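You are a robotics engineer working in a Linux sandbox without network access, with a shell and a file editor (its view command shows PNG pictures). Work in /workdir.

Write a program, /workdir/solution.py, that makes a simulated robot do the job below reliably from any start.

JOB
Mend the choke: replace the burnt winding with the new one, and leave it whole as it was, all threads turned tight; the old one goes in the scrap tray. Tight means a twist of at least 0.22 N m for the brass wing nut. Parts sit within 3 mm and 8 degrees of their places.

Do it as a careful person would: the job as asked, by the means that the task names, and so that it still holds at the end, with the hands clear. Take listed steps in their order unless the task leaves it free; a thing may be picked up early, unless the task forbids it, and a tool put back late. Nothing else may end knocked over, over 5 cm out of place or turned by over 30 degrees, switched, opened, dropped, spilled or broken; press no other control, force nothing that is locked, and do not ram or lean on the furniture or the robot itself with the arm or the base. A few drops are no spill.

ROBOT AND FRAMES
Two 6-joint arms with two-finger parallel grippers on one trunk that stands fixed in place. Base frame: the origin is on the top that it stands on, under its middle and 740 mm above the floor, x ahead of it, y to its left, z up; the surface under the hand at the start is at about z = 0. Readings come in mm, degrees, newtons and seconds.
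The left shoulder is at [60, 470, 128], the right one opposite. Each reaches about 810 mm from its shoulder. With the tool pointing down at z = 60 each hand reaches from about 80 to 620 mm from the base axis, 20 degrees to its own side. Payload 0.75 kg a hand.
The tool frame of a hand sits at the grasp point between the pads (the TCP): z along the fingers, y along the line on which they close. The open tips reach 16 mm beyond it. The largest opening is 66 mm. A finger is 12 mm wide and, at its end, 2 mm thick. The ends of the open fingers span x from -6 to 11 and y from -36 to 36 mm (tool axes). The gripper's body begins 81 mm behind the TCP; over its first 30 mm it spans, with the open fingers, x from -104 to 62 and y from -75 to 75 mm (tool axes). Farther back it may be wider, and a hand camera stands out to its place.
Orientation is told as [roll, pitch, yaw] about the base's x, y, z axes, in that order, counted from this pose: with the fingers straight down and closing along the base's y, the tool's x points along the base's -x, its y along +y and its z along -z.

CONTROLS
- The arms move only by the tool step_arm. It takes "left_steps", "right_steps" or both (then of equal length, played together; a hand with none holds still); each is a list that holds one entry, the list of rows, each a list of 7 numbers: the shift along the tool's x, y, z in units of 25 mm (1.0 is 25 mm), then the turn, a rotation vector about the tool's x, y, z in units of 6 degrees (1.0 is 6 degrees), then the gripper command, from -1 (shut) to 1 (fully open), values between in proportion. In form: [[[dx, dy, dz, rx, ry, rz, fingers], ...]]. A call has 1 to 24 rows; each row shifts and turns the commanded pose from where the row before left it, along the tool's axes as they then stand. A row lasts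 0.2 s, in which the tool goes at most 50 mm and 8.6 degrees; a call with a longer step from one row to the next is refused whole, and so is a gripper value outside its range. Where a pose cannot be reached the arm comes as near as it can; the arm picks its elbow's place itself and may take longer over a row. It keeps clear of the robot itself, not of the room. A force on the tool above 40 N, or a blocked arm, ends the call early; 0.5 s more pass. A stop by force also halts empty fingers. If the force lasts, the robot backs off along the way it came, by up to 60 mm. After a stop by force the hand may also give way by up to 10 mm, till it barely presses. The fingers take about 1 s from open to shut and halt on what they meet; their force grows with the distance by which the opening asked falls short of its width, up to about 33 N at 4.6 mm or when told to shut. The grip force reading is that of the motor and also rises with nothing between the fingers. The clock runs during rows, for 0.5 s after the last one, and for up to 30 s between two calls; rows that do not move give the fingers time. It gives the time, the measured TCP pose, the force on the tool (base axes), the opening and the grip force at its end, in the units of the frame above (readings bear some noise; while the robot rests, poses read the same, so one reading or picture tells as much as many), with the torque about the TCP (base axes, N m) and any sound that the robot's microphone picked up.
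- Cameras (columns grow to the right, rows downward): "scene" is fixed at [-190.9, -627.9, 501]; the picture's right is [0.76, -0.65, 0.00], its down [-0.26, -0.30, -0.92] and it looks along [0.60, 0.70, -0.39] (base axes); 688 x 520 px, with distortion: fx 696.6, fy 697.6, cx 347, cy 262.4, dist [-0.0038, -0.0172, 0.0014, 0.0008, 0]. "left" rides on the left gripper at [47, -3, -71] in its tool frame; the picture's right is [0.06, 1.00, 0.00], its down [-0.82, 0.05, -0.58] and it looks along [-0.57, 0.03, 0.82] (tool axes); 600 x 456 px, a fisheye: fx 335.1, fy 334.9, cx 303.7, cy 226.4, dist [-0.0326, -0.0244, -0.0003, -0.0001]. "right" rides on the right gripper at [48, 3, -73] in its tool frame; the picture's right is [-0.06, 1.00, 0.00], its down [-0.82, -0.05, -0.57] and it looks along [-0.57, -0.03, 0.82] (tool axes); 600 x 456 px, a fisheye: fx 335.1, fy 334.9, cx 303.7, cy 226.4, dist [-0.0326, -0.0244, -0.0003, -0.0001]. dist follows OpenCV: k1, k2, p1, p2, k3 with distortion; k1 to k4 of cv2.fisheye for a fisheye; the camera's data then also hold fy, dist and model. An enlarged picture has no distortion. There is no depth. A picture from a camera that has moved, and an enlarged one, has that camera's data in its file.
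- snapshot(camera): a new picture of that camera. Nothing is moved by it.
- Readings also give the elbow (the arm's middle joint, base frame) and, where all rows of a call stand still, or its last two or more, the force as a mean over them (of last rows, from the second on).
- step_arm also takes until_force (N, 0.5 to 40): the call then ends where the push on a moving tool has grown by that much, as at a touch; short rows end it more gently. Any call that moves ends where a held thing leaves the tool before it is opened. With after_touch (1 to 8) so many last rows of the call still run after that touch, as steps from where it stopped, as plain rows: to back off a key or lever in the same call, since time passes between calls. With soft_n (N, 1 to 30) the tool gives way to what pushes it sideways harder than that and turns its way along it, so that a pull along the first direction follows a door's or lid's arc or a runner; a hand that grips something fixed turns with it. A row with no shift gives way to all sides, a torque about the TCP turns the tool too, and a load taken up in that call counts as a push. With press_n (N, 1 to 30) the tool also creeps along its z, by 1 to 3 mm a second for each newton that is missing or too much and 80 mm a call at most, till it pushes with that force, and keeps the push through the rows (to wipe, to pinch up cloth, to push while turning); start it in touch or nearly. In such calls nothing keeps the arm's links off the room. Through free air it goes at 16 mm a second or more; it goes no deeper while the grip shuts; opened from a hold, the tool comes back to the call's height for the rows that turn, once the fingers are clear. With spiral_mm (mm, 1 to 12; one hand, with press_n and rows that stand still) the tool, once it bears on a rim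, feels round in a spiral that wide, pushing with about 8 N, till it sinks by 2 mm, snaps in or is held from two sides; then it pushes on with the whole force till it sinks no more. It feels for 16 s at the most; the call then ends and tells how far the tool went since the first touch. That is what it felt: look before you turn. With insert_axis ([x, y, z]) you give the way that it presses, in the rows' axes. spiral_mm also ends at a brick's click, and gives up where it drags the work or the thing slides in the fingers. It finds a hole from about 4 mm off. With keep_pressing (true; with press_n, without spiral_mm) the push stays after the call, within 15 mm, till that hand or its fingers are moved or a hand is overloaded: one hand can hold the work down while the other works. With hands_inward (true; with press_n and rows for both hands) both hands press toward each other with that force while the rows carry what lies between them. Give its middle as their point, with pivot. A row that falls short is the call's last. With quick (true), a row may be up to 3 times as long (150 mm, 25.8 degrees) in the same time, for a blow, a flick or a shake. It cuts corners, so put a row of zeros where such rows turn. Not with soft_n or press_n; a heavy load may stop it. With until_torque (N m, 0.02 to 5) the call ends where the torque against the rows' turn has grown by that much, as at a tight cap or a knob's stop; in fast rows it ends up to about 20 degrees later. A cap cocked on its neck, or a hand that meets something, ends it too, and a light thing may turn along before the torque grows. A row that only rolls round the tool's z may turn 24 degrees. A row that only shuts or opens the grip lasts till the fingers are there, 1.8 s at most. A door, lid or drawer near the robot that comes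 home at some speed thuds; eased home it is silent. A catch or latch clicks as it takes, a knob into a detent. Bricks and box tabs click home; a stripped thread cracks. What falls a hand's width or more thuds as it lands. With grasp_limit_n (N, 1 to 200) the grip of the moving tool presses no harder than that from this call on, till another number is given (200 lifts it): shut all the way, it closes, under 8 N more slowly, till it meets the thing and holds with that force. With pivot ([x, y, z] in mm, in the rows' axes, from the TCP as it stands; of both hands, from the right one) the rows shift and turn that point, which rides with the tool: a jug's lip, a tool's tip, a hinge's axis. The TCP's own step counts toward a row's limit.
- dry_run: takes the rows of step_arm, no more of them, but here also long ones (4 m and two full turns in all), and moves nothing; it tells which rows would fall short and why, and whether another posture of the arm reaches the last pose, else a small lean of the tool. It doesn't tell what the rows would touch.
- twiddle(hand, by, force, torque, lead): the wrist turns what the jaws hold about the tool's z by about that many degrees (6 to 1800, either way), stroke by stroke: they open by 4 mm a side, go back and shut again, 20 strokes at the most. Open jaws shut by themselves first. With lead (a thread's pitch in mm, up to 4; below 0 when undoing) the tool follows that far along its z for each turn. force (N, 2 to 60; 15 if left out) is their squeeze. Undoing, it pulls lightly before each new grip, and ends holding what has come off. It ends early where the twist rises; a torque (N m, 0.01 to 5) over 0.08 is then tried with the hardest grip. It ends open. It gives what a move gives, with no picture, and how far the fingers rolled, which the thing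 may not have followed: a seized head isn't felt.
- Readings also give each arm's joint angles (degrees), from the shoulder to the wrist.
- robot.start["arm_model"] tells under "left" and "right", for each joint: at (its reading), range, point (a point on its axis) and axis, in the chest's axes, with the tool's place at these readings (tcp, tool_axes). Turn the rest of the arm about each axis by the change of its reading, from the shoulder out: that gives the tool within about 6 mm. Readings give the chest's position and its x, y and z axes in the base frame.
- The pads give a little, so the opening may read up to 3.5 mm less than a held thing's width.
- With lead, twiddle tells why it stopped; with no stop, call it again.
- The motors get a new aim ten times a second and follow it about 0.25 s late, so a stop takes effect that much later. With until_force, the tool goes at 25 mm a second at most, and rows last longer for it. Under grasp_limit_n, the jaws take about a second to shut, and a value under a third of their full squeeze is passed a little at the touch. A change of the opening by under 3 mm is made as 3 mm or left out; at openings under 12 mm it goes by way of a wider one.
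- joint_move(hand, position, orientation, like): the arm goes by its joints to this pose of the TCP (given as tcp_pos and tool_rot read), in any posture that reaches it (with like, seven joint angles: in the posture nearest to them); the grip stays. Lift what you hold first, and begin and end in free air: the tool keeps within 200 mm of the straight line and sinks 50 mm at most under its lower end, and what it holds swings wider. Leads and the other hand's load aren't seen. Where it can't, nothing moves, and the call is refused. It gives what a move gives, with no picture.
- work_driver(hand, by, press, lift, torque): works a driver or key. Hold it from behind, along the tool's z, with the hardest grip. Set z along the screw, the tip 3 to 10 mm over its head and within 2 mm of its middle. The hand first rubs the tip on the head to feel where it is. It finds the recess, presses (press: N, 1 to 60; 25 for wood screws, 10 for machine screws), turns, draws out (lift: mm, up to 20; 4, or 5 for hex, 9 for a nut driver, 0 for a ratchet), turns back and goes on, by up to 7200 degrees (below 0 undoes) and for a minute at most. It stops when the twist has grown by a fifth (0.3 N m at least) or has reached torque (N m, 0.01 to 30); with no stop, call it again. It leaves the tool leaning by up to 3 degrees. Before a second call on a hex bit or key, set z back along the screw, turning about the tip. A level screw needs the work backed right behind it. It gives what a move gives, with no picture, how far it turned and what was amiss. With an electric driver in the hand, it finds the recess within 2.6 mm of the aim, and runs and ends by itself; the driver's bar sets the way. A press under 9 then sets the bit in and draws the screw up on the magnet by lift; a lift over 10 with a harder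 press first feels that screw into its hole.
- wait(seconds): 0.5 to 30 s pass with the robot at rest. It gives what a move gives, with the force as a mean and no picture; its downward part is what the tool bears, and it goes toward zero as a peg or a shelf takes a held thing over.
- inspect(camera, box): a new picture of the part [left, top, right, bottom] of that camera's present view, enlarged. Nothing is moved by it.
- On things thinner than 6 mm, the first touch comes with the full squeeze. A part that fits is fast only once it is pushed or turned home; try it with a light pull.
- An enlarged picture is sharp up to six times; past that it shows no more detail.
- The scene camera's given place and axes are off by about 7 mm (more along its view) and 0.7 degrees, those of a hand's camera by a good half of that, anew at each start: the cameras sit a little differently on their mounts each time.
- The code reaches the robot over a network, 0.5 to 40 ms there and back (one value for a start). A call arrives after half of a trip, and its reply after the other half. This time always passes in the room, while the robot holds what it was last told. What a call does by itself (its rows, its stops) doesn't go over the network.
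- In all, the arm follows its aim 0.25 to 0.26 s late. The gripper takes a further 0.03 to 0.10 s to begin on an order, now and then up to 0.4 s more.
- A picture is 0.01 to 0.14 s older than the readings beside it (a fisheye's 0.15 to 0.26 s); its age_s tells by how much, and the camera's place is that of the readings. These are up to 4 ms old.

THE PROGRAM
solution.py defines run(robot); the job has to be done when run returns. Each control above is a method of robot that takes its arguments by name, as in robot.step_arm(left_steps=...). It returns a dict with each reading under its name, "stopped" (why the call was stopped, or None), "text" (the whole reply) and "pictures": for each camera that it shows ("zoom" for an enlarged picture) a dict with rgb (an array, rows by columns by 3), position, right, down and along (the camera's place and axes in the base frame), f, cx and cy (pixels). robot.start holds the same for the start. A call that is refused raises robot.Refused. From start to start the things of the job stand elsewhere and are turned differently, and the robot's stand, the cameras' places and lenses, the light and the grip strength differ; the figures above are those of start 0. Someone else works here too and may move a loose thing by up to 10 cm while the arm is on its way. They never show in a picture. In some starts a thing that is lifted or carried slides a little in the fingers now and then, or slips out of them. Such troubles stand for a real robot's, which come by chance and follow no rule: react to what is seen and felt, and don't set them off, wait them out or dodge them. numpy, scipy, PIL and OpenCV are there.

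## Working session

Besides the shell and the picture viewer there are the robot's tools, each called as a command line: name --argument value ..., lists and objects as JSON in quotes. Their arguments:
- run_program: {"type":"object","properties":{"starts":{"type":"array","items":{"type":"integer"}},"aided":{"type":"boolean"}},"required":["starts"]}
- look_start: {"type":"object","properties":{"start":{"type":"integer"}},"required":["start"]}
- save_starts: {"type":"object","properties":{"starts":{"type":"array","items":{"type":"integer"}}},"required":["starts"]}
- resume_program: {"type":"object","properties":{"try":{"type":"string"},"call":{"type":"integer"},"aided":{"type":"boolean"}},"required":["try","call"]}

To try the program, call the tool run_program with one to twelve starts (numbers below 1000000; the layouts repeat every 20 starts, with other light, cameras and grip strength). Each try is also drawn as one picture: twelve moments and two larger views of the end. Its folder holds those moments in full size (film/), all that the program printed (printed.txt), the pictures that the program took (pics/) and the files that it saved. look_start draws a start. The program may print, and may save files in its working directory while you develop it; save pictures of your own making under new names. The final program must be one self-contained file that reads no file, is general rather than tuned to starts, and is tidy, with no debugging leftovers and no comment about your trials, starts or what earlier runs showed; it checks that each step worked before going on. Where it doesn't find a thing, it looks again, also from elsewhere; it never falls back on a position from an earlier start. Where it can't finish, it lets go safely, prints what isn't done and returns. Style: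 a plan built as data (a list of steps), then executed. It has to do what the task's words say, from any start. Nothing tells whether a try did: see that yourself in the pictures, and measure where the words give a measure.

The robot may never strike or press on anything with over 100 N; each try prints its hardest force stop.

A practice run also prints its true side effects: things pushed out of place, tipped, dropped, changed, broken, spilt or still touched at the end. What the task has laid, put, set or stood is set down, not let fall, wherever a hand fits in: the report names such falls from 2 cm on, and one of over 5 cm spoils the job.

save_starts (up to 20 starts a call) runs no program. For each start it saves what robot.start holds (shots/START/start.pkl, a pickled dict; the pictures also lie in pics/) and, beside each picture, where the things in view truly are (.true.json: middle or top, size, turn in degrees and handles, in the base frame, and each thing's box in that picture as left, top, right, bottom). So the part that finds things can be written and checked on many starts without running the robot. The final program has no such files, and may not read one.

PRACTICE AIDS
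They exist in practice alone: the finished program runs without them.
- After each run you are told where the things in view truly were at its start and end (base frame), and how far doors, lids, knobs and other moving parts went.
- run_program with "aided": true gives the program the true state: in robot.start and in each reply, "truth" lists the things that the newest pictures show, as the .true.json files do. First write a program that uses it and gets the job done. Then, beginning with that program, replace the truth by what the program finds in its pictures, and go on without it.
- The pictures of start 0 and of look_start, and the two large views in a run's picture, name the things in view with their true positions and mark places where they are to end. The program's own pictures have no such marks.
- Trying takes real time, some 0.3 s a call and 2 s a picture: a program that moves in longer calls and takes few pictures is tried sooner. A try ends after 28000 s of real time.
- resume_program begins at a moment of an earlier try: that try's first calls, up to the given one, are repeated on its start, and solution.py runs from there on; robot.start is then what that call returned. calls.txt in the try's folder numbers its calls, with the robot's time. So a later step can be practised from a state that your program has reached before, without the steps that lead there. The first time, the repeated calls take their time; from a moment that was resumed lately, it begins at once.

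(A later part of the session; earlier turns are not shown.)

run_program --starts '[47,48,49,51,52,53,54,55,56,57,58,59]' --aided true

```text
start 47: the program ran to its end; ended at 1450 s after 983 calls; force stops 0; side effects: none; picture: runs/020_start47/film.png
truly, at the start (base frame, mm): winding middle [370.0, 122.0, 49.0], turned -90.0 degrees; winding middle [411.0, 247.0, 23.0], turned -162.0 degrees; winding middle [370.0, 18.0, 49.0], turned -90.0 degrees; laminated iron yoke middle [370.0, 70.0, 85.0], turned -90.0 degrees; clamp bar middle [370.0, 70.0, 101.0], turned -90.0 degrees; white insulating bush middle [370.0, 156.0, 109.0], turned -90.0 degrees; white insulating bush middle [370.0, -16.0, 109.0], turned -90.0 degrees; brass wing nut middle [370.0, 156.0, 124.0], turned -90.0 degrees; brass wing nut middle [370.0, -16.0, 124.0], turned -90.0 degrees; burnt winding middle [370.0, 70.0, 49.0], turned -90.0 degrees; scrap tray top [430.0, -200.0, 4.0], turned -90.0 degrees; choke core middle [370.0, 70.0, 64.0], turned -90.0 degrees; scrap tray middle [430.0, -200.0, 16.0], turned -90.0 degrees
truly, at the end (base frame, mm): winding middle [370.0, 122.0, 49.0], turned -90.0 degrees; winding middle [369.0, 70.0, 49.0], turned -90.0 degrees; winding middle [370.0, 18.0, 49.0], turned -90.0 degrees; laminated iron yoke middle [370.0, 70.0, 85.0], turned -90.0 degrees; clamp bar middle [370.0, 70.0, 100.0], turned -90.0 degrees; white insulating bush middle [369.0, 156.0, 109.0], turned -89.0 degrees; white insulating bush middle [371.0, -15.0, 109.0], turned -90.0 degrees; brass wing nut middle [370.0, 156.0, 124.0], turned -135.0 degrees; brass wing nut middle [370.0, -16.0, 124.0], turned -180.0 degrees; burnt winding middle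 [431.0, -207.0, 27.0], turned -90.0 degrees; scrap tray top [430.0, -200.0, 4.0], turned -90.0 degrees; scrap tray middle [430.0, -200.0, 16.0], turned -90.0 degrees; choke core middle [370.0, 70.0, 64.0], turned -90.0 degrees
The choke is mended.

start 48: the program ran to its end; ended at 1373 s after 927 calls; force stops 0; side effects: none; picture: runs/020_start48/film.png
truly, at the start (base frame, mm): winding middle [370.0, 122.0, 49.0], turned -90.0 degrees; winding middle [488.0, 147.0, 23.0], turned 10.0 degrees; winding middle [370.0, 18.0, 49.0], turned -90.0 degrees; laminated iron yoke middle [370.0, 70.0, 85.0], turned -90.0 degrees; clamp bar middle [370.0, 70.0, 101.0], turned -90.0 degrees; white insulating bush middle [370.0, 156.0, 109.0], turned -90.0 degrees; white insulating bush middle [370.0, -16.0, 109.0], turned -90.0 degrees; brass wing nut middle [370.0, 156.0, 124.0], turned -90.0 degrees; brass wing nut middle [370.0, -16.0, 124.0], turned -90.0 degrees; burnt winding middle [370.0, 70.0, 49.0], turned -90.0 degrees; scrap tray top [430.0, -200.0, 4.0], turned -90.0 degrees; choke core middle [370.0, 70.0, 64.0], turned -90.0 degrees; scrap tray middle [430.0, -200.0, 16.0], turned -90.0 degrees
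truly, at the end (base frame, mm): winding middle [370.0, 122.0, 49.0], turned -90.0 degrees; winding middle [370.0, 69.0, 49.0], turned -90.0 degrees; winding middle [370.0, 18.0, 49.0], turned -90.0 degrees; laminated iron yoke middle [370.0, 70.0, 85.0], turned -90.0 degrees; clamp bar middle [369.0, 70.0, 100.0], turned -90.0 degrees; white insulating bush middle [369.0, 156.0, 109.0], turned -113.0 degrees; white insulating bush middle [370.0, -16.0, 109.0], turned -66.0 degrees; brass wing nut middle [370.0, 156.0, 124.0], turned -171.0 degrees; brass wing nut middle [370.0, -16.0, 124.0], turned 171.0 degrees; burnt winding middle [430.0, -199.0, 27.0], turned -90.0 degrees; scrap tray top [430.0, -200.0, 4.0], turned -90.0 degrees; scrap tray middle [430.0, -200.0, 16.0], turned -90.0 degrees; choke core middle [370.0, 70.0, 64.0], turned -90.0 degrees
The choke is mended.

start 49: the program ran to its end; ended at 1331 s after 884 calls; force stops 0; side effects: none; picture: runs/020_start49/film.png
truly, at the start (base frame, mm): winding middle [370.0, 122.0, 49.0], turned -90.0 degrees; winding middle [510.0, 155.0, 23.0], turned 92.0 degrees; winding middle [370.0, 18.0, 49.0], turned -90.0 degrees; laminated iron yoke middle [370.0, 70.0, 85.0], turned -90.0 degrees; clamp bar middle [370.0, 70.0, 101.0], turned -90.0 degrees; white insulating bush middle [370.0, 156.0, 109.0], turned -90.0 degrees; white insulating bush middle [370.0, -16.0, 109.0], turned -90.0 degrees; brass wing nut middle [370.0, 156.0, 124.0], turned -90.0 degrees; brass wing nut middle [370.0, -16.0, 124.0], turned -90.0 degrees; burnt winding middle [370.0, 70.0, 49.0], turned -90.0 degrees; scrap tray top [430.0, -200.0, 4.0], turned -90.0 degrees; choke core middle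 [370.0, 70.0, 64.0], turned -90.0 degrees; scrap tray middle [430.0, -200.0, 16.0], turned -90.0 degrees
truly, at the end (base frame, mm): winding middle [370.0, 121.0, 49.0], turned -90.0 degrees; winding middle [370.0, 69.0, 49.0], turned 89.0 degrees; winding middle [370.0, 17.0, 49.0], turned -90.0 degrees; laminated iron yoke middle [370.0, 69.0, 85.0], turned -90.0 degrees; clamp bar middle [370.0, 70.0, 100.0], turned -90.0 degrees; white insulating bush middle [370.0, 155.0, 109.0], turned -90.0 degrees; white insulating bush middle [369.0, -17.0, 109.0], turned -90.0 degrees; brass wing nut middle [371.0, 155.0, 124.0], turned 165.0 degrees; brass wing nut middle [370.0, -17.0, 124.0], turned -119.0 degrees; burnt winding middle [430.0, -201.0, 27.0], turned -90.0 degrees; scrap tray top [430.0, -200.0, 4.0], turned -90.0 degrees; scrap tray middle [430.0, -200.0, 16.0], turned -90.0 degrees; choke core middle [370.0, 69.0, 64.0], turned -90.0 degrees
The choke is mended.

start 51: the program ran to its end; ended at 1464 s after 985 calls; force stops 0; side effects: none; picture: runs/020_start51/film.png
truly, at the start (base frame, mm): winding middle [370.0, 122.0, 49.0], turned -90.0 degrees; winding middle [284.0, 291.0, 23.0], turned 91.0 degrees; winding middle [370.0, 18.0, 49.0], turned -90.0 degrees; laminated iron yoke middle [370.0, 70.0, 85.0], turned -90.0 degrees; clamp bar middle [370.0, 70.0, 101.0], turned -90.0 degrees; white insulating bush middle [370.0, 156.0, 109.0], turned -90.0 degrees; white insulating bush middle [370.0, -16.0, 109.0], turned -90.0 degrees; brass wing nut middle [370.0, 156.0, 124.0], turned -90.0 degrees; brass wing nut middle [370.0, -16.0, 124.0], turned -90.0 degrees; burnt winding middle [370.0, 70.0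, 49.0], turned -90.0 degrees; scrap tray top [430.0, -200.0, 4.0], turned -90.0 degrees; choke core middle [370.0, 70.0, 64.0], turned -90.0 degrees; scrap tray middle [430.0, -200.0, 16.0], turned -90.0 degrees
truly, at the end (base frame, mm): winding middle [369.0, 122.0, 49.0], turned -90.0 degrees; winding middle [369.0, 70.0, 49.0], turned 90.0 degrees; winding middle [369.0, 18.0, 49.0], turned -90.0 degrees; laminated iron yoke middle [369.0, 70.0, 85.0], turned -90.0 degrees; clamp bar middle [368.0, 69.0, 100.0], turned -90.0 degrees; white insulating bush middle [368.0, 155.0, 109.0], turned -90.0 degrees; white insulating bush middle [369.0, -16.0, 109.0], turned -90.0 degrees; brass wing nut middle [369.0, 156.0, 124.0], turned 160.0 degrees; brass wing nut middle [369.0, -16.0, 124.0], turned -138.0 degrees; burnt winding middle [429.0, -200.0, 27.0], turned -90.0 degrees; scrap tray top [430.0, -200.0, 4.0], turned -90.0 degrees; scrap tray middle [430.0, -200.0, 16.0], turned -90.0 degrees; choke core middle [369.0, 70.0, 64.0], turned -90.0 degrees
The choke is mended.

start 52: the program ran to its end; ended at 723 s after 464 calls; force stops 0; side effects: none; picture: runs/020_start52/film.png
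truly, at the start (base frame, mm): winding middle [370.0, 22.0, 49.0], turned -90.0 degrees; winding middle [418.0, 120.0, 23.0], turned 171.0 degrees; winding middle [370.0, -82.0, 49.0], turned -90.0 degrees; laminated iron yoke middle [370.0, -30.0, 85.0], turned -90.0 degrees; clamp bar middle [370.0, -30.0, 101.0], turned -90.0 degrees; white insulating bush middle [370.0, 56.0, 109.0], turned -90.0 degrees; white insulating bush middle [370.0, -116.0, 109.0], turned -90.0 degrees; brass wing nut middle [370.0, 56.0, 124.0], turned -90.0 degrees; brass wing nut middle [370.0, -116.0, 124.0], turned -90.0 degrees; burnt winding middle [370.0, -30.0, 49.0], turned -90.0 degrees; scrap tray top [430.0, -300.0, 4.0], turned -90.0 degrees; choke core middle [370.0, -30.0, 64.0], turned -90.0 degrees; scrap tray middle [430.0, -300.0, 16.0], turned -90.0 degrees
truly, at the end (base frame, mm): winding middle [370.0, 22.0, 49.0], turned -90.0 degrees; winding middle [370.0, -30.0, 49.0], turned 90.0 degrees; winding middle [370.0, -82.0, 49.0], turned -90.0 degrees; laminated iron yoke middle [589.0, -31.0, 11.0], turned -87.0 degrees; clamp bar middle [231.0, -265.0, 5.0], turned -90.0 degrees; white insulating bush middle [278.0, 110.0, 5.0], turned -90.0 degrees; white insulating bush middle [255.0, -114.0, 5.0], turned -90.0 degrees; brass wing nut middle [338.0, 156.0, 10.0], turned -113.0 degrees; brass wing nut middle [302.0, -189.0, 10.0], turned -91.0 degrees; burnt winding middle [429.0, -301.0, 27.0], turned -90.0 degrees; scrap tray top [430.0, -300.0, 4.0], turned -90.0 degrees; scrap tray middle [430.0, -300.0, 16.0], turned -90.0 degrees; choke core middle [370.0, -30.0, 64.0], turned -90.0 degrees
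Stopped: no hand can take the yoke to its place.  Not done: seat yoke, seat bar, seat left bush, seat left nut, run_down left nut, seat right bush, seat right nut, run_down right nut, snug right nut, tighten left nut, tighten right nut, tighten left nut, clear

start 53: the program ran to its end; ended at 611 s after 369 calls; force stops 0; side effects: none; picture: runs/020_start53/film.png
truly, at the start (base frame, mm): winding middle [370.0, 122.0, 49.0], turned -90.0 degrees; winding middle [537.0, 67.0, 23.0], turned 11.0 degrees; winding middle [370.0, 18.0, 49.0], turned -90.0 degrees; laminated iron yoke middle [370.0, 70.0, 85.0], turned -90.0 degrees; clamp bar middle [370.0, 70.0, 101.0], turned -90.0 degrees; white insulating bush middle [370.0, 156.0, 109.0], turned -90.0 degrees; white insulating bush middle [370.0, -16.0, 109.0], turned -90.0 degrees; brass wing nut middle [370.0, 156.0, 124.0], turned -90.0 degrees; brass wing nut middle [370.0, -16.0, 124.0], turned -90.0 degrees; burnt winding middle [370.0, 70.0, 49.0], turned -90.0 degrees; scrap tray top [430.0, -200.0, 4.0], turned -90.0 degrees; choke core middle [370.0, 70.0, 64.0], turned -90.0 degrees; scrap tray middle [430.0, -200.0, 16.0], turned -90.0 degrees
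truly, at the end (base frame, mm): winding middle [370.0, 122.0, 49.0], turned -90.0 degrees; winding middle [537.0, 67.0, 23.0], turned 11.0 degrees; winding middle [370.0, 18.0, 49.0], turned -90.0 degrees; laminated iron yoke middle [365.0, 293.0, 11.0], turned -90.0 degrees; clamp bar middle [219.0, 182.0, 5.0], turned -90.0 degrees; white insulating bush middle [293.0, 212.0, 5.0], turned -90.0 degrees; white insulating bush middle [242.0, -86.0, 5.0], turned -90.0 degrees; brass wing nut middle [458.0, 220.0, 10.0], turned -114.0 degrees; brass wing nut middle [301.0, -101.0, 10.0], turned -93.0 degrees; burnt winding middle [430.0, -200.0, 27.0], turned -90.0 degrees; scrap tray top [430.0, -200.0, 4.0], turned -90.0 degrees; scrap tray middle [430.0, -200.0, 16.0], turned -90.0 degrees; choke core middle [370.0, 70.0, 64.0], turned -90.0 degrees
Stopped: no hand can take the new winding to its place.  Not done: seat new winding, seat yoke, seat bar, seat left bush, seat left nut, run_down left nut, seat right bush, seat right nut, run_down right nut, snug right nut, tighten left nut, tighten right nut, tighten left nut, clear

start 54: the program ran to its end; ended at 590 s after 363 calls; force stops 0; side effects: none; picture: runs/020_start54/film.png
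truly, at the start (base frame, mm): winding middle [320.0, 72.0, 49.0], turned -90.0 degrees; winding middle [457.0, 173.0, 23.0], turned -73.0 degrees; winding middle [320.0, -32.0, 49.0], turned -90.0 degrees; laminated iron yoke middle [320.0, 20.0, 85.0], turned -90.0 degrees; clamp bar middle [320.0, 20.0, 101.0], turned -90.0 degrees; white insulating bush middle [320.0, 106.0, 109.0], turned -90.0 degrees; white insulating bush middle [320.0, -66.0, 109.0], turned -90.0 degrees; brass wing nut middle [320.0, 106.0, 124.0], turned -90.0 degrees; brass wing nut middle [320.0, -66.0, 124.0], turned -90.0 degrees; burnt winding middle [320.0, 20.0, 49.0], turned -90.0 degrees; scrap tray top [380.0, -250.0, 4.0], turned -90.0 degrees; choke core middle [320.0, 20.0, 64.0], turned -90.0 degrees; scrap tray middle [380.0, -250.0, 16.0], turned -90.0 degrees
truly, at the end (base frame, mm): winding middle [320.0, 72.0, 49.0], turned -90.0 degrees; winding middle [405.0, 108.0, 23.0], turned -77.0 degrees; winding middle [320.0, -32.0, 49.0], turned -90.0 degrees; laminated iron yoke middle [404.0, 262.0, 11.0], turned 0.0 degrees; clamp bar middle [211.0, 165.0, 5.0], turned -90.0 degrees; white insulating bush middle [376.0, 187.0, 5.0], turned -90.0 degrees; white insulating bush middle [204.0, -104.0, 5.0], turned -90.0 degrees; brass wing nut middle [282.0, 214.0, 10.0], turned -116.0 degrees; brass wing nut middle [250.0, -146.0, 10.0], turned -96.0 degrees; burnt winding middle [379.0, -252.0, 27.0], turned -90.0 degrees; scrap tray top [380.0, -250.0, 4.0], turned -90.0 degrees; scrap tray middle [380.0, -250.0, 16.0], turned -90.0 degrees; choke core middle [320.0, 20.0, 64.0], turned -90.0 degrees
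Stopped: no hand can take the new winding to its place.  Not done: seat new winding, seat yoke, seat bar, seat left bush, seat left nut, run_down left nut, seat right bush, seat right nut, run_down right nut, snug right nut, tighten left nut, tighten right nut, tighten left nut, clear

start 55: the program ran to its end; ended at 1375 s after 907 calls; force stops 0; side effects: none; picture: runs/020_start55/film.png
truly, at the start (base frame, mm): winding middle [370.0, 122.0, 49.0], turned -90.0 degrees; winding middle [477.0, 105.0, 23.0], turned -114.0 degrees; winding middle [370.0, 18.0, 49.0], turned -90.0 degrees; laminated iron yoke middle [370.0, 70.0, 85.0], turned -90.0 degrees; clamp bar middle [370.0, 70.0, 101.0], turned -90.0 degrees; white insulating bush middle [370.0, 156.0, 109.0], turned -90.0 degrees; white insulating bush middle [370.0, -16.0, 109.0], turned -90.0 degrees; brass wing nut middle [370.0, 156.0, 124.0], turned -90.0 degrees; brass wing nut middle [370.0, -16.0, 124.0], turned -90.0 degrees; burnt winding middle [370.0, 70.0, 49.0], turned -90.0 degrees; scrap tray top [430.0, -200.0, 4.0], turned -90.0 degrees; choke core middle [370.0, 70.0, 64.0], turned -90.0 degrees; scrap tray middle [430.0, -200.0, 16.0], turned -90.0 degrees
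truly, at the end (base frame, mm): winding middle [370.0, 122.0, 49.0], turned -90.0 degrees; winding middle [370.0, 70.0, 49.0], turned -90.0 degrees; winding middle [369.0, 18.0, 49.0], turned -90.0 degrees; laminated iron yoke middle [369.0, 70.0, 85.0], turned -90.0 degrees; clamp bar middle [370.0, 70.0, 100.0], turned -90.0 degrees; white insulating bush middle [370.0, 156.0, 109.0], turned -90.0 degrees; white insulating bush middle [370.0, -16.0, 109.0], turned -90.0 degrees; brass wing nut middle [370.0, 156.0, 124.0], turned 156.0 degrees; brass wing nut middle [369.0, -16.0, 124.0], turned -123.0 degrees; burnt winding middle [430.0, -199.0, 27.0], turned -90.0 degrees; scrap tray top [430.0, -200.0, 4.0], turned -90.0 degrees; scrap tray middle [430.0, -200.0, 16.0], turned -90.0 degrees; choke core middle [370.0, 70.0, 64.0], turned -90.0 degrees
The choke is mended.

start 56: the program ran to its end; ended at 1358 s after 899 calls; force stops 0; side effects: none; picture: runs/020_start56/film.png
truly, at the start (base frame, mm): winding middle [370.0, 122.0, 49.0], turned -90.0 degrees; winding middle [405.0, 265.0, 23.0], turned 83.0 degrees; winding middle [370.0, 18.0, 49.0], turned -90.0 degrees; laminated iron yoke middle [370.0, 70.0, 85.0], turned -90.0 degrees; clamp bar middle [370.0, 70.0, 101.0], turned -90.0 degrees; white insulating bush middle [370.0, 156.0, 109.0], turned -90.0 degrees; white insulating bush middle [370.0, -16.0, 109.0], turned -90.0 degrees; brass wing nut middle [370.0, 156.0, 124.0], turned -90.0 degrees; brass wing nut middle [370.0, -16.0, 124.0], turned -90.0 degrees; burnt winding middle [370.0, 70.0, 49.0], turned -90.0 degrees; scrap tray top [430.0, -200.0, 4.0], turned -90.0 degrees; choke core middle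 [370.0, 70.0, 64.0], turned -90.0 degrees; scrap tray middle [430.0, -200.0, 16.0], turned -90.0 degrees
truly, at the end (base frame, mm): winding middle [371.0, 122.0, 49.0], turned -90.0 degrees; winding middle [371.0, 70.0, 49.0], turned 90.0 degrees; winding middle [371.0, 18.0, 49.0], turned -90.0 degrees; laminated iron yoke middle [371.0, 70.0, 85.0], turned -90.0 degrees; clamp bar middle [371.0, 70.0, 100.0], turned -90.0 degrees; white insulating bush middle [371.0, 155.0, 109.0], turned -90.0 degrees; white insulating bush middle [371.0, -16.0, 109.0], turned -90.0 degrees; brass wing nut middle [371.0, 156.0, 124.0], turned 159.0 degrees; brass wing nut middle [371.0, -16.0, 124.0], turned 172.0 degrees; burnt winding middle [430.0, -200.0, 27.0], turned -90.0 degrees; scrap tray top [430.0, -200.0, 4.0], turned -90.0 degrees; scrap tray middle [430.0, -200.0, 16.0], turned -90.0 degrees; choke core middle [371.0, 70.0, 64.0], turned -90.0 degrees
The choke is mended.

start 57: the program ran to its end; ended at 1331 s after 891 calls; force stops 0; side effects: none; picture: runs/020_start57/film.png
truly, at the start (base frame, mm): winding middle [320.0, 72.0, 49.0], turned -90.0 degrees; winding middle [408.0, 129.0, 23.0], turned -9.0 degrees; winding middle [320.0, -32.0, 49.0], turned -90.0 degrees; laminated iron yoke middle [320.0, 20.0, 85.0], turned -90.0 degrees; clamp bar middle [320.0, 20.0, 101.0], turned -90.0 degrees; white insulating bush middle [320.0, 106.0, 109.0], turned -90.0 degrees; white insulating bush middle [320.0, -66.0, 109.0], turned -90.0 degrees; brass wing nut middle [320.0, 106.0, 124.0], turned -90.0 degrees; brass wing nut middle [320.0, -66.0, 124.0], turned -90.0 degrees; burnt winding middle [320.0, 20.0,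 49.0], turned -90.0 degrees; scrap tray top [380.0, -250.0, 4.0], turned -90.0 degrees; choke core middle [320.0, 20.0, 64.0], turned -90.0 degrees; scrap tray middle [380.0, -250.0, 16.0], turned -90.0 degrees
truly, at the end (base frame, mm): winding middle [321.0, 72.0, 49.0], turned -90.0 degrees; winding middle [321.0, 20.0, 49.0], turned -90.0 degrees; winding middle [320.0, -32.0, 49.0], turned -90.0 degrees; laminated iron yoke middle [321.0, 19.0, 85.0], turned -90.0 degrees; clamp bar middle [321.0, 19.0, 100.0], turned -90.0 degrees; white insulating bush middle [320.0, 106.0, 109.0], turned -90.0 degrees; white insulating bush middle [321.0, -66.0, 109.0], turned -88.0 degrees; brass wing nut middle [321.0, 106.0, 124.0], turned 166.0 degrees; brass wing nut middle [320.0, -66.0, 124.0], turned -117.0 degrees; burnt winding middle [381.0, -248.0, 27.0], turned -90.0 degrees; scrap tray top [380.0, -250.0, 4.0], turned -90.0 degrees; scrap tray middle [380.0, -250.0, 16.0], turned -90.0 degrees; choke core middle [321.0, 20.0, 64.0], turned -90.0 degrees
The choke is mended.

start 58: the program ran to its end; ended at 1468 s after 1004 calls; force stops 0; side effects: none; picture: runs/020_start58/film.png
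truly, at the start (base frame, mm): winding middle [370.0, 122.0, 49.0], turned -90.0 degrees; winding middle [345.0, 231.0, 23.0], turned -20.0 degrees; winding middle [370.0, 18.0, 49.0], turned -90.0 degrees; laminated iron yoke middle [370.0, 70.0, 85.0], turned -90.0 degrees; clamp bar middle [370.0, 70.0, 101.0], turned -90.0 degrees; white insulating bush middle [370.0, 156.0, 109.0], turned -90.0 degrees; white insulating bush middle [370.0, -16.0, 109.0], turned -90.0 degrees; brass wing nut middle [370.0, 156.0, 124.0], turned -90.0 degrees; brass wing nut middle [370.0, -16.0, 124.0], turned -90.0 degrees; burnt winding middle [370.0, 70.0, 49.0], turned -90.0 degrees; scrap tray top [430.0, -200.0, 4.0], turned -90.0 degrees; choke core middle [370.0, 70.0, 64.0], turned -90.0 degrees; scrap tray middle [430.0, -200.0, 16.0], turned -90.0 degrees
truly, at the end (base frame, mm): winding middle [369.0, 122.0, 49.0], turned -90.0 degrees; winding middle [370.0, 70.0, 49.0], turned -90.0 degrees; winding middle [370.0, 18.0, 49.0], turned -90.0 degrees; laminated iron yoke middle [370.0, 70.0, 85.0], turned -90.0 degrees; clamp bar middle [370.0, 70.0, 100.0], turned -89.0 degrees; white insulating bush middle [369.0, 156.0, 109.0], turned -92.0 degrees; white insulating bush middle [371.0, -15.0, 109.0], turned -89.0 degrees; brass wing nut middle [369.0, 156.0, 124.0], turned -134.0 degrees; brass wing nut middle [370.0, -16.0, 124.0], turned 0.0 degrees; burnt winding middle [431.0, -199.0, 27.0], turned -90.0 degrees; scrap tray top [430.0, -200.0, 4.0], turned -90.0 degrees; scrap tray middle [430.0, -200.0, 16.0], turned -90.0 degrees; choke core middle [370.0, 70.0, 64.0], turned -90.0 degrees
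The choke is mended.

start 59: the program ran to its end; ended at 1478 s after 976 calls; force stops 0; side effects: none; picture: runs/020_start59/film.png
truly, at the start (base frame, mm): winding middle [370.0, 122.0, 49.0], turned -90.0 degrees; winding middle [493.0, 195.0, 23.0], turned 80.0 degrees; winding middle [370.0, 18.0, 49.0], turned -90.0 degrees; laminated iron yoke middle [370.0, 70.0, 85.0], turned -90.0 degrees; clamp bar middle [370.0, 70.0, 101.0], turned -90.0 degrees; white insulating bush middle [370.0, 156.0, 109.0], turned -90.0 degrees; white insulating bush middle [370.0, -16.0, 109.0], turned -90.0 degrees; brass wing nut middle [370.0, 156.0, 124.0], turned -90.0 degrees; brass wing nut middle [370.0, -16.0, 124.0], turned -90.0 degrees; burnt winding middle [370.0, 70.0, 49.0], turned -90.0 degrees; scrap tray top [430.0, -200.0, 4.0], turned -90.0 degrees; choke core middle [370.0, 70.0, 64.0], turned -90.0 degrees; scrap tray middle [430.0, -200.0, 16.0], turned -90.0 degrees
truly, at the end (base frame, mm): winding middle [369.0, 122.0, 49.0], turned -90.0 degrees; winding middle [369.0, 70.0, 49.0], turned 90.0 degrees; winding middle [369.0, 18.0, 49.0], turned -90.0 degrees; laminated iron yoke middle [369.0, 70.0, 85.0], turned -90.0 degrees; clamp bar middle [369.0, 70.0, 100.0], turned -90.0 degrees; white insulating bush middle [369.0, 156.0, 109.0], turned -89.0 degrees; white insulating bush middle [369.0, -15.0, 109.0], turned -88.0 degrees; brass wing nut middle [369.0, 156.0, 124.0], turned 165.0 degrees; brass wing nut middle [369.0, -16.0, 124.0], turned -121.0 degrees; burnt winding middle [431.0, -207.0, 27.0], turned -90.0 degrees; scrap tray top [430.0, -200.0, 4.0], turned -90.0 degrees; scrap tray middle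 [430.0, -200.0, 16.0], turned -90.0 degrees; choke core middle [369.0, 70.0, 64.0], turned -90.0 degrees
The choke is mended.
```

```bash
cd /workdir && wc -l src/*.py dev/*.py && ls runs | tail -20
```

```text
   172 src/a_geometry.py
    77 src/b_shapes.py
   245 src/c_vision.py
   260 src/d_arm.py
    95 src/e_plan.py
   591 src/f_job.py
    65 dev/arm1.py
    45 dev/base.py
    52 dev/data.py
    10 dev/ed.py
    36 dev/geofit.py
    76 dev/hooks.py
    26 dev/kin.py
    30 dev/model.py
    18 dev/mont.py
    13 dev/pickerr.py
    12 dev/plan.py
    21 dev/plot.py
    13 dev/slides.py
    14 dev/stack.py
    36 dev/t1.py
    44 dev/t2.py
    25 dev/t3.py
    17 dev/t4.py
    21 dev/t5.py
    10 dev/track.py
   200 dev/vis.py
  2224 total
016_start43
016_start44
016_start45
016_start46
016_start50
017_start41
018_start41
019_start41
020_start47
020_start48
020_start49
020_start51
020_start52
020_start53
020_start54
020_start55
020_start56
020_start57
020_start58
020_start59
```

```bash
cd /workdir && cat src/a_geometry.py src/b_shapes.py
```

```text
"""Mend the choke: take it apart, swap the burnt winding for the new one, put it together again.

The arms' readings are some degrees off, so every step is guided by the hand cameras: wire models of the
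choke and its parts are fitted to the edges in the pictures.  Lengths are in mm, angles in degrees, and a
pose is a 4 x 4 matrix.  A part's origin is the middle of its underside, with x along the choke.
"""
import math
from functools import lru_cache

import cv2
import numpy as np
from scipy.spatial import ConvexHull
from scipy.spatial.transform import Rotation


class Failed(Exception):
    """A step cannot be finished."""


    """Something is not as it was thought to be: the robot looks round and begins the step anew."""


# ---------------------------------------------------------------- poses

DOWN = np.diag([-1.0, 1.0, -1.0])       # the tool's axes with the fingers straight down
norm = np.linalg.norm


def turn(vector):
    return Rotation.from_rotvec(vector, degrees=True).as_matrix()


def pose(p=(0, 0, 0), R=None, yaw=0.0):
    T = np.eye(4)
    T[:3, :3] = turn([0, 0, yaw]) if R is None else R
    T[:3, 3] = p
    return T


def rigid(T):
    return pose(T[:3, 3], Rotation.from_matrix(T[:3, :3]).as_matrix())


def inv(T):
    return pose(-T[:3, :3].T @ T[:3, 3], T[:3, :3].T)


def apply(T, P):
    return P @ T[:3, :3].T + T[:3, 3]


def twist(d):
    return pose(d[:3], turn(d[3:]))


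def rotation_vector(R):
    return Rotation.from_matrix(R).as_rotvec(degrees=True)


def gap(A, B):
    """The shift and the turn from pose B to pose A."""
    return np.r_[A[:3, 3] - B[:3, 3], rotation_vector(A[:3, :3] @ B[:3, :3].T)]


def raised(T, dz):
    return pose([0, 0, dz]) @ T


def flat(T):
    return pose([T[0, 3], T[1, 3], 0], yaw=yaw_of(T))


def yaw_of(T):
    return math.degrees(math.atan2(T[1, 0], T[0, 0]))


def tilt_of(T):
    return math.degrees(math.acos(min(1.0, abs(T[2, 2]))))


def lever(r):
    """Carries a small shift and turn from one point to another that lies r from it."""
    S = np.eye(6)
    S[:3, 3:] = np.radians(np.cross(np.eye(3), r).T)
    return S


def spread(*sigma):
    return np.diag(np.square(np.array(sigma, float)))


# ---------------------------------------------------------------- wire models

WOOD, PALE, RED, BRASS, DARK, HIDDEN = 1, 2, 4, 8, 16, 32       # the tones of a picture, one bit each


def rectangle(a, b, r=0.0, at=(0, 0)):
    corners = [(1, 1), (-1, 1), (-1, -1), (1, -1)]
    return np.array([(sx * (a / 2 - r) + r * math.cos(t), sy * (b / 2 - r) + r * math.sin(t))
                     for k, (sx, sy) in enumerate(corners)
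                     for t in np.radians(np.linspace(0, 90, 5 if r else 1) + 90 * k)]) + at


def circle(r, at=(0, 0)):
    t = np.radians(np.arange(0, 360, 15))
    return 1.004 * r * np.c_[np.cos(t), np.sin(t)] + at


def level(outline, z):
    return np.c_[outline, np.full(len(outline), z)]


def rim(outline, z, up=1, weight=1.0):
    """Edges drawn on a level face.  An edge is: two ends, two face normals, sharpness, weight."""
    A = level(outline, z)
    return np.c_[A, np.roll(A, 1, 0), np.tile([0, 0, up, 0, 0, up, 1, weight], (len(A), 1))]


class Solid:
    """The convex hull of some points; with weight 0 it only hides what lies behind it."""

    def __init__(self, points, weight=1.0, tone=PALE):
        points = np.asarray(points, float)
        hull = ConvexHull(points)
        faces = hull.equations
        self.planes = np.unique(faces.round(5), axis=0)
        edges = []
        for i, neighbours in enumerate(hull.neighbors):
            for k, j in enumerate(neighbours):
                bend = faces[i, :3] @ faces[j, :3]
                if j > i and bend < 0.99999:
                    a, b = np.delete(hull.simplices[i], k)
                    edges.append(np.r_[points[a], points[b], faces[i, :3], faces[j, :3], bend < 0.8, weight])
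        self.edges = np.array(edges)
        triangles = points[hull.simplices]
        area = norm(np.cross(triangles[:, 1] - triangles[:, 0], triangles[:, 2] - triangles[:, 0]), axis=1)
        rng = np.random.default_rng(0)
        k = rng.choice(len(area), 120, p=area / area.sum())
        self.skin = np.einsum('nk,nkd->nd', rng.dirichlet([1, 1, 1], len(k)), triangles[k])
        self.corners = points[hull.vertices]
        self.weight, self.tone = weight, tone


def prism(outline, z0, z1, weight=1.0, tone=PALE, top=None):
    return Solid(np.vstack([level(outline, z0), level(outline if top is None else top, z1)]), weight, tone)


class Shape:
    """Convex solids and drawn edges that make up one rigid thing."""

    def __init__(self, solids, rims=()):
        self.solids = solids
        edges = np.vstack([s.edges for s in solids] + list(rims))
        self.edges = edges[edges[:, 13] > 0]
        self.planes = np.vstack([s.planes for s in solids])
        self.first = np.cumsum([0] + [len(s.planes) for s in solids])[:-1]
        self.points = np.vstack([np.vstack([s.corners, s.skin]) for s in solids])
        self.tones = np.concatenate([np.full(len(s.corners) + len(s.skin), s.tone) for s in solids])
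        low, high = self.points.min(0), self.points.max(0)
        self.middle, self.radius = (low + high) / 2, norm(high - low) / 2

    def hides(self, eye, P, grow=0.0):
        """Which of the points P cannot be seen from the eye."""
        d0 = self.planes[:, :3] @ eye + self.planes[:, 3] - grow
        d1 = P @ self.planes[:, :3].T + self.planes[:, 3] - grow
        t = d0 / (d0 - d1 + 1e-12)
        enter = np.where(d0 > 0, np.where(d1 < 0, t, 9.0), 0.0)
        leave = np.where((d0 <= 0) & (d1 > 0), t, 1.0)
        return (np.maximum.reduceat(enter, self.first, 1) < np.minimum.reduceat(leave, self.first, 1)).any(1)


STUD_X, STUD_TOP, LEG_X, LEG_TOP, PIN_TOP = 86.0, 127.0, 52.0, 74.0, 82.0
WINDING_Z, BAR_Z, BUSH_Z, NUT_Z, THREAD_Z = 26.0, 96.0, 105.0, 114.0, 120.3


def winding_solids(flange_tone, wire_tone, x=0.0, z=0.0):
    flange, at = rectangle(46, 48, 3, (x, 0)), (x, 0)
    return [prism(flange, z, z + 2.3, 1, flange_tone), prism(flange, z + 43.7, z + 46, 1, flange_tone),
            prism(rectangle(43, 45, 8, at), z + 2, z + 44, 0, wire_tone),
            prism(rectangle(43.9, 45.9, 8.4, at), z + 16.5, z + 29.6, 1, wire_tone)]


def winding_shape(flange_tone, wire_tone):
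    hole = rectangle(23, 24.8)
    return Shape(winding_solids(flange_tone, wire_tone), [rim(hole, 46), rim(hole, 0, -1)])


def core_shape():
    solids = [prism(rectangle(203.4, 83), 0, 3.8), prism(rectangle(150, 47.2), 23.8, 26),
              prism(rectangle(150, 30), 3, 24, 0, PALE | DARK), prism(rectangle(22, 24), 26, LEG_TOP - 2, 0, PALE | DARK)]
    for side in (-1, 1):
        stud, leg = (side * STUD_X, 0), (side * LEG_X, 0)
        solids += winding_solids(PALE, RED | BRASS, side * LEG_X, WINDING_Z)
        solids += [prism(circle(2.5, leg), LEG_TOP - 2, PIN_TOP, 0), prism(circle(2.9, stud), 3, STUD_TOP - 1.5),
                   prism(circle(2.9, stud), STUD_TOP - 1.5, STUD_TOP, top=circle(2, stud))]
    return Shape(solids)


def nut_shape():
    wing = [(6.8, 2.9), (12.6, 4.9), (16.7, 10.9), (16.7, 16.5), (14.5, 19.4), (10, 18.4), (4.9, 8.4)]
    wings = [Solid([(side * x, y, z) for x, z in wing for y in (-1.5, 1.5)], 1, BRASS) for side in (-1, 1)]
    return Shape([prism(circle(6.95), 0, 9, 1, BRASS)] + wings, [rim(circle(4), 9)])


def drilled(solid, radius, x, height):
    return Shape([solid], [rim(circle(radius, (side * x, 0)), z, up) for side in (-1, 1) for z, up in ((height, 1), (0, -1))])


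def tray_shape():
    walls = [prism(rectangle(170, 3, at=(0, side * 58.5)), 0, 32, 0, RED | DARK) for side in (-1, 1)]
    walls += [prism(rectangle(3, 120, at=(side * 83.5, 0)), 0, 32, 0, RED | DARK) for side in (-1, 1)]
    return Shape([prism(rectangle(164, 114, 8), 0, 4, 0, RED)] + walls,
                 [rim(rectangle(170, 120, 9.5), 32), rim(rectangle(165.6, 115.6, 7.3), 32, 1, 0.5)])


CORE = core_shape()
NUT = nut_shape()
BUSH = Shape([prism(circle(8), 0, 9)])
BAR = drilled(prism(rectangle(192, 20, 3), 0, 9), 3.65, STUD_X, 9)
YOKE = drilled(prism(rectangle(126, 24), 0, 22, 1, PALE | DARK), 2.95, LEG_X, 22)
NEW_WINDING = winding_shape(PALE, RED | BRASS)
BURNT_WINDING = winding_shape(DARK, DARK)
TRAY = tray_shape()


@lru_cache(None)
def gripper_shape(opening):
    """The fingers and the body in the tool's frame; the fingers' outline makes its edges."""
    solids, outline = [], []
    for side in (-1, 1):
        def at(x, y, z):
            return [x, side * (y + opening / 2), z]
        near, far, back = at(8.4, -0.1, 16), at(-1.65, -0.1, 16), at(8.4, 1.5, 16)
        shoulder, heel = at(17, 20.6, -27), at(-23.6, 6.1, -45)
        solids.append(Solid([near, far, back, at(-1.65, 1.5, 16), at(17, 4.3, -27), shoulder, heel,
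                             at(-23.6, 25, -45), at(-26, 7, -56), at(19, 30, -56), at(19, 7, -56)], 0))
        knuckle = [(17, -30), (22, -35), (24.5, -41), (24, -48), (21, -80), (-21, -80), (-21, -50)]
        solids.append(Solid([at(x, y, z) for x, z in knuckle for y in (5.2, 29)], 0))
        outline += [a + b + [1, 0, -1, 1, 0, -1, 1, 1]
                    for a, b in ((near, far), (near, back), (back, shoulder), (far, heel))]
    solids.append(prism(rectangle(55, 150, at=(-5, 0)), -110, -81, 0))
    return Shape(solids, [np.array(outline, float)])


HOUSING = Shape([prism(rectangle(166, 70, at=(-21, 0)), -120, -81, 0),
                 prism(rectangle(44, 44, at=(52, 0)), -100, -62, 0)])
```

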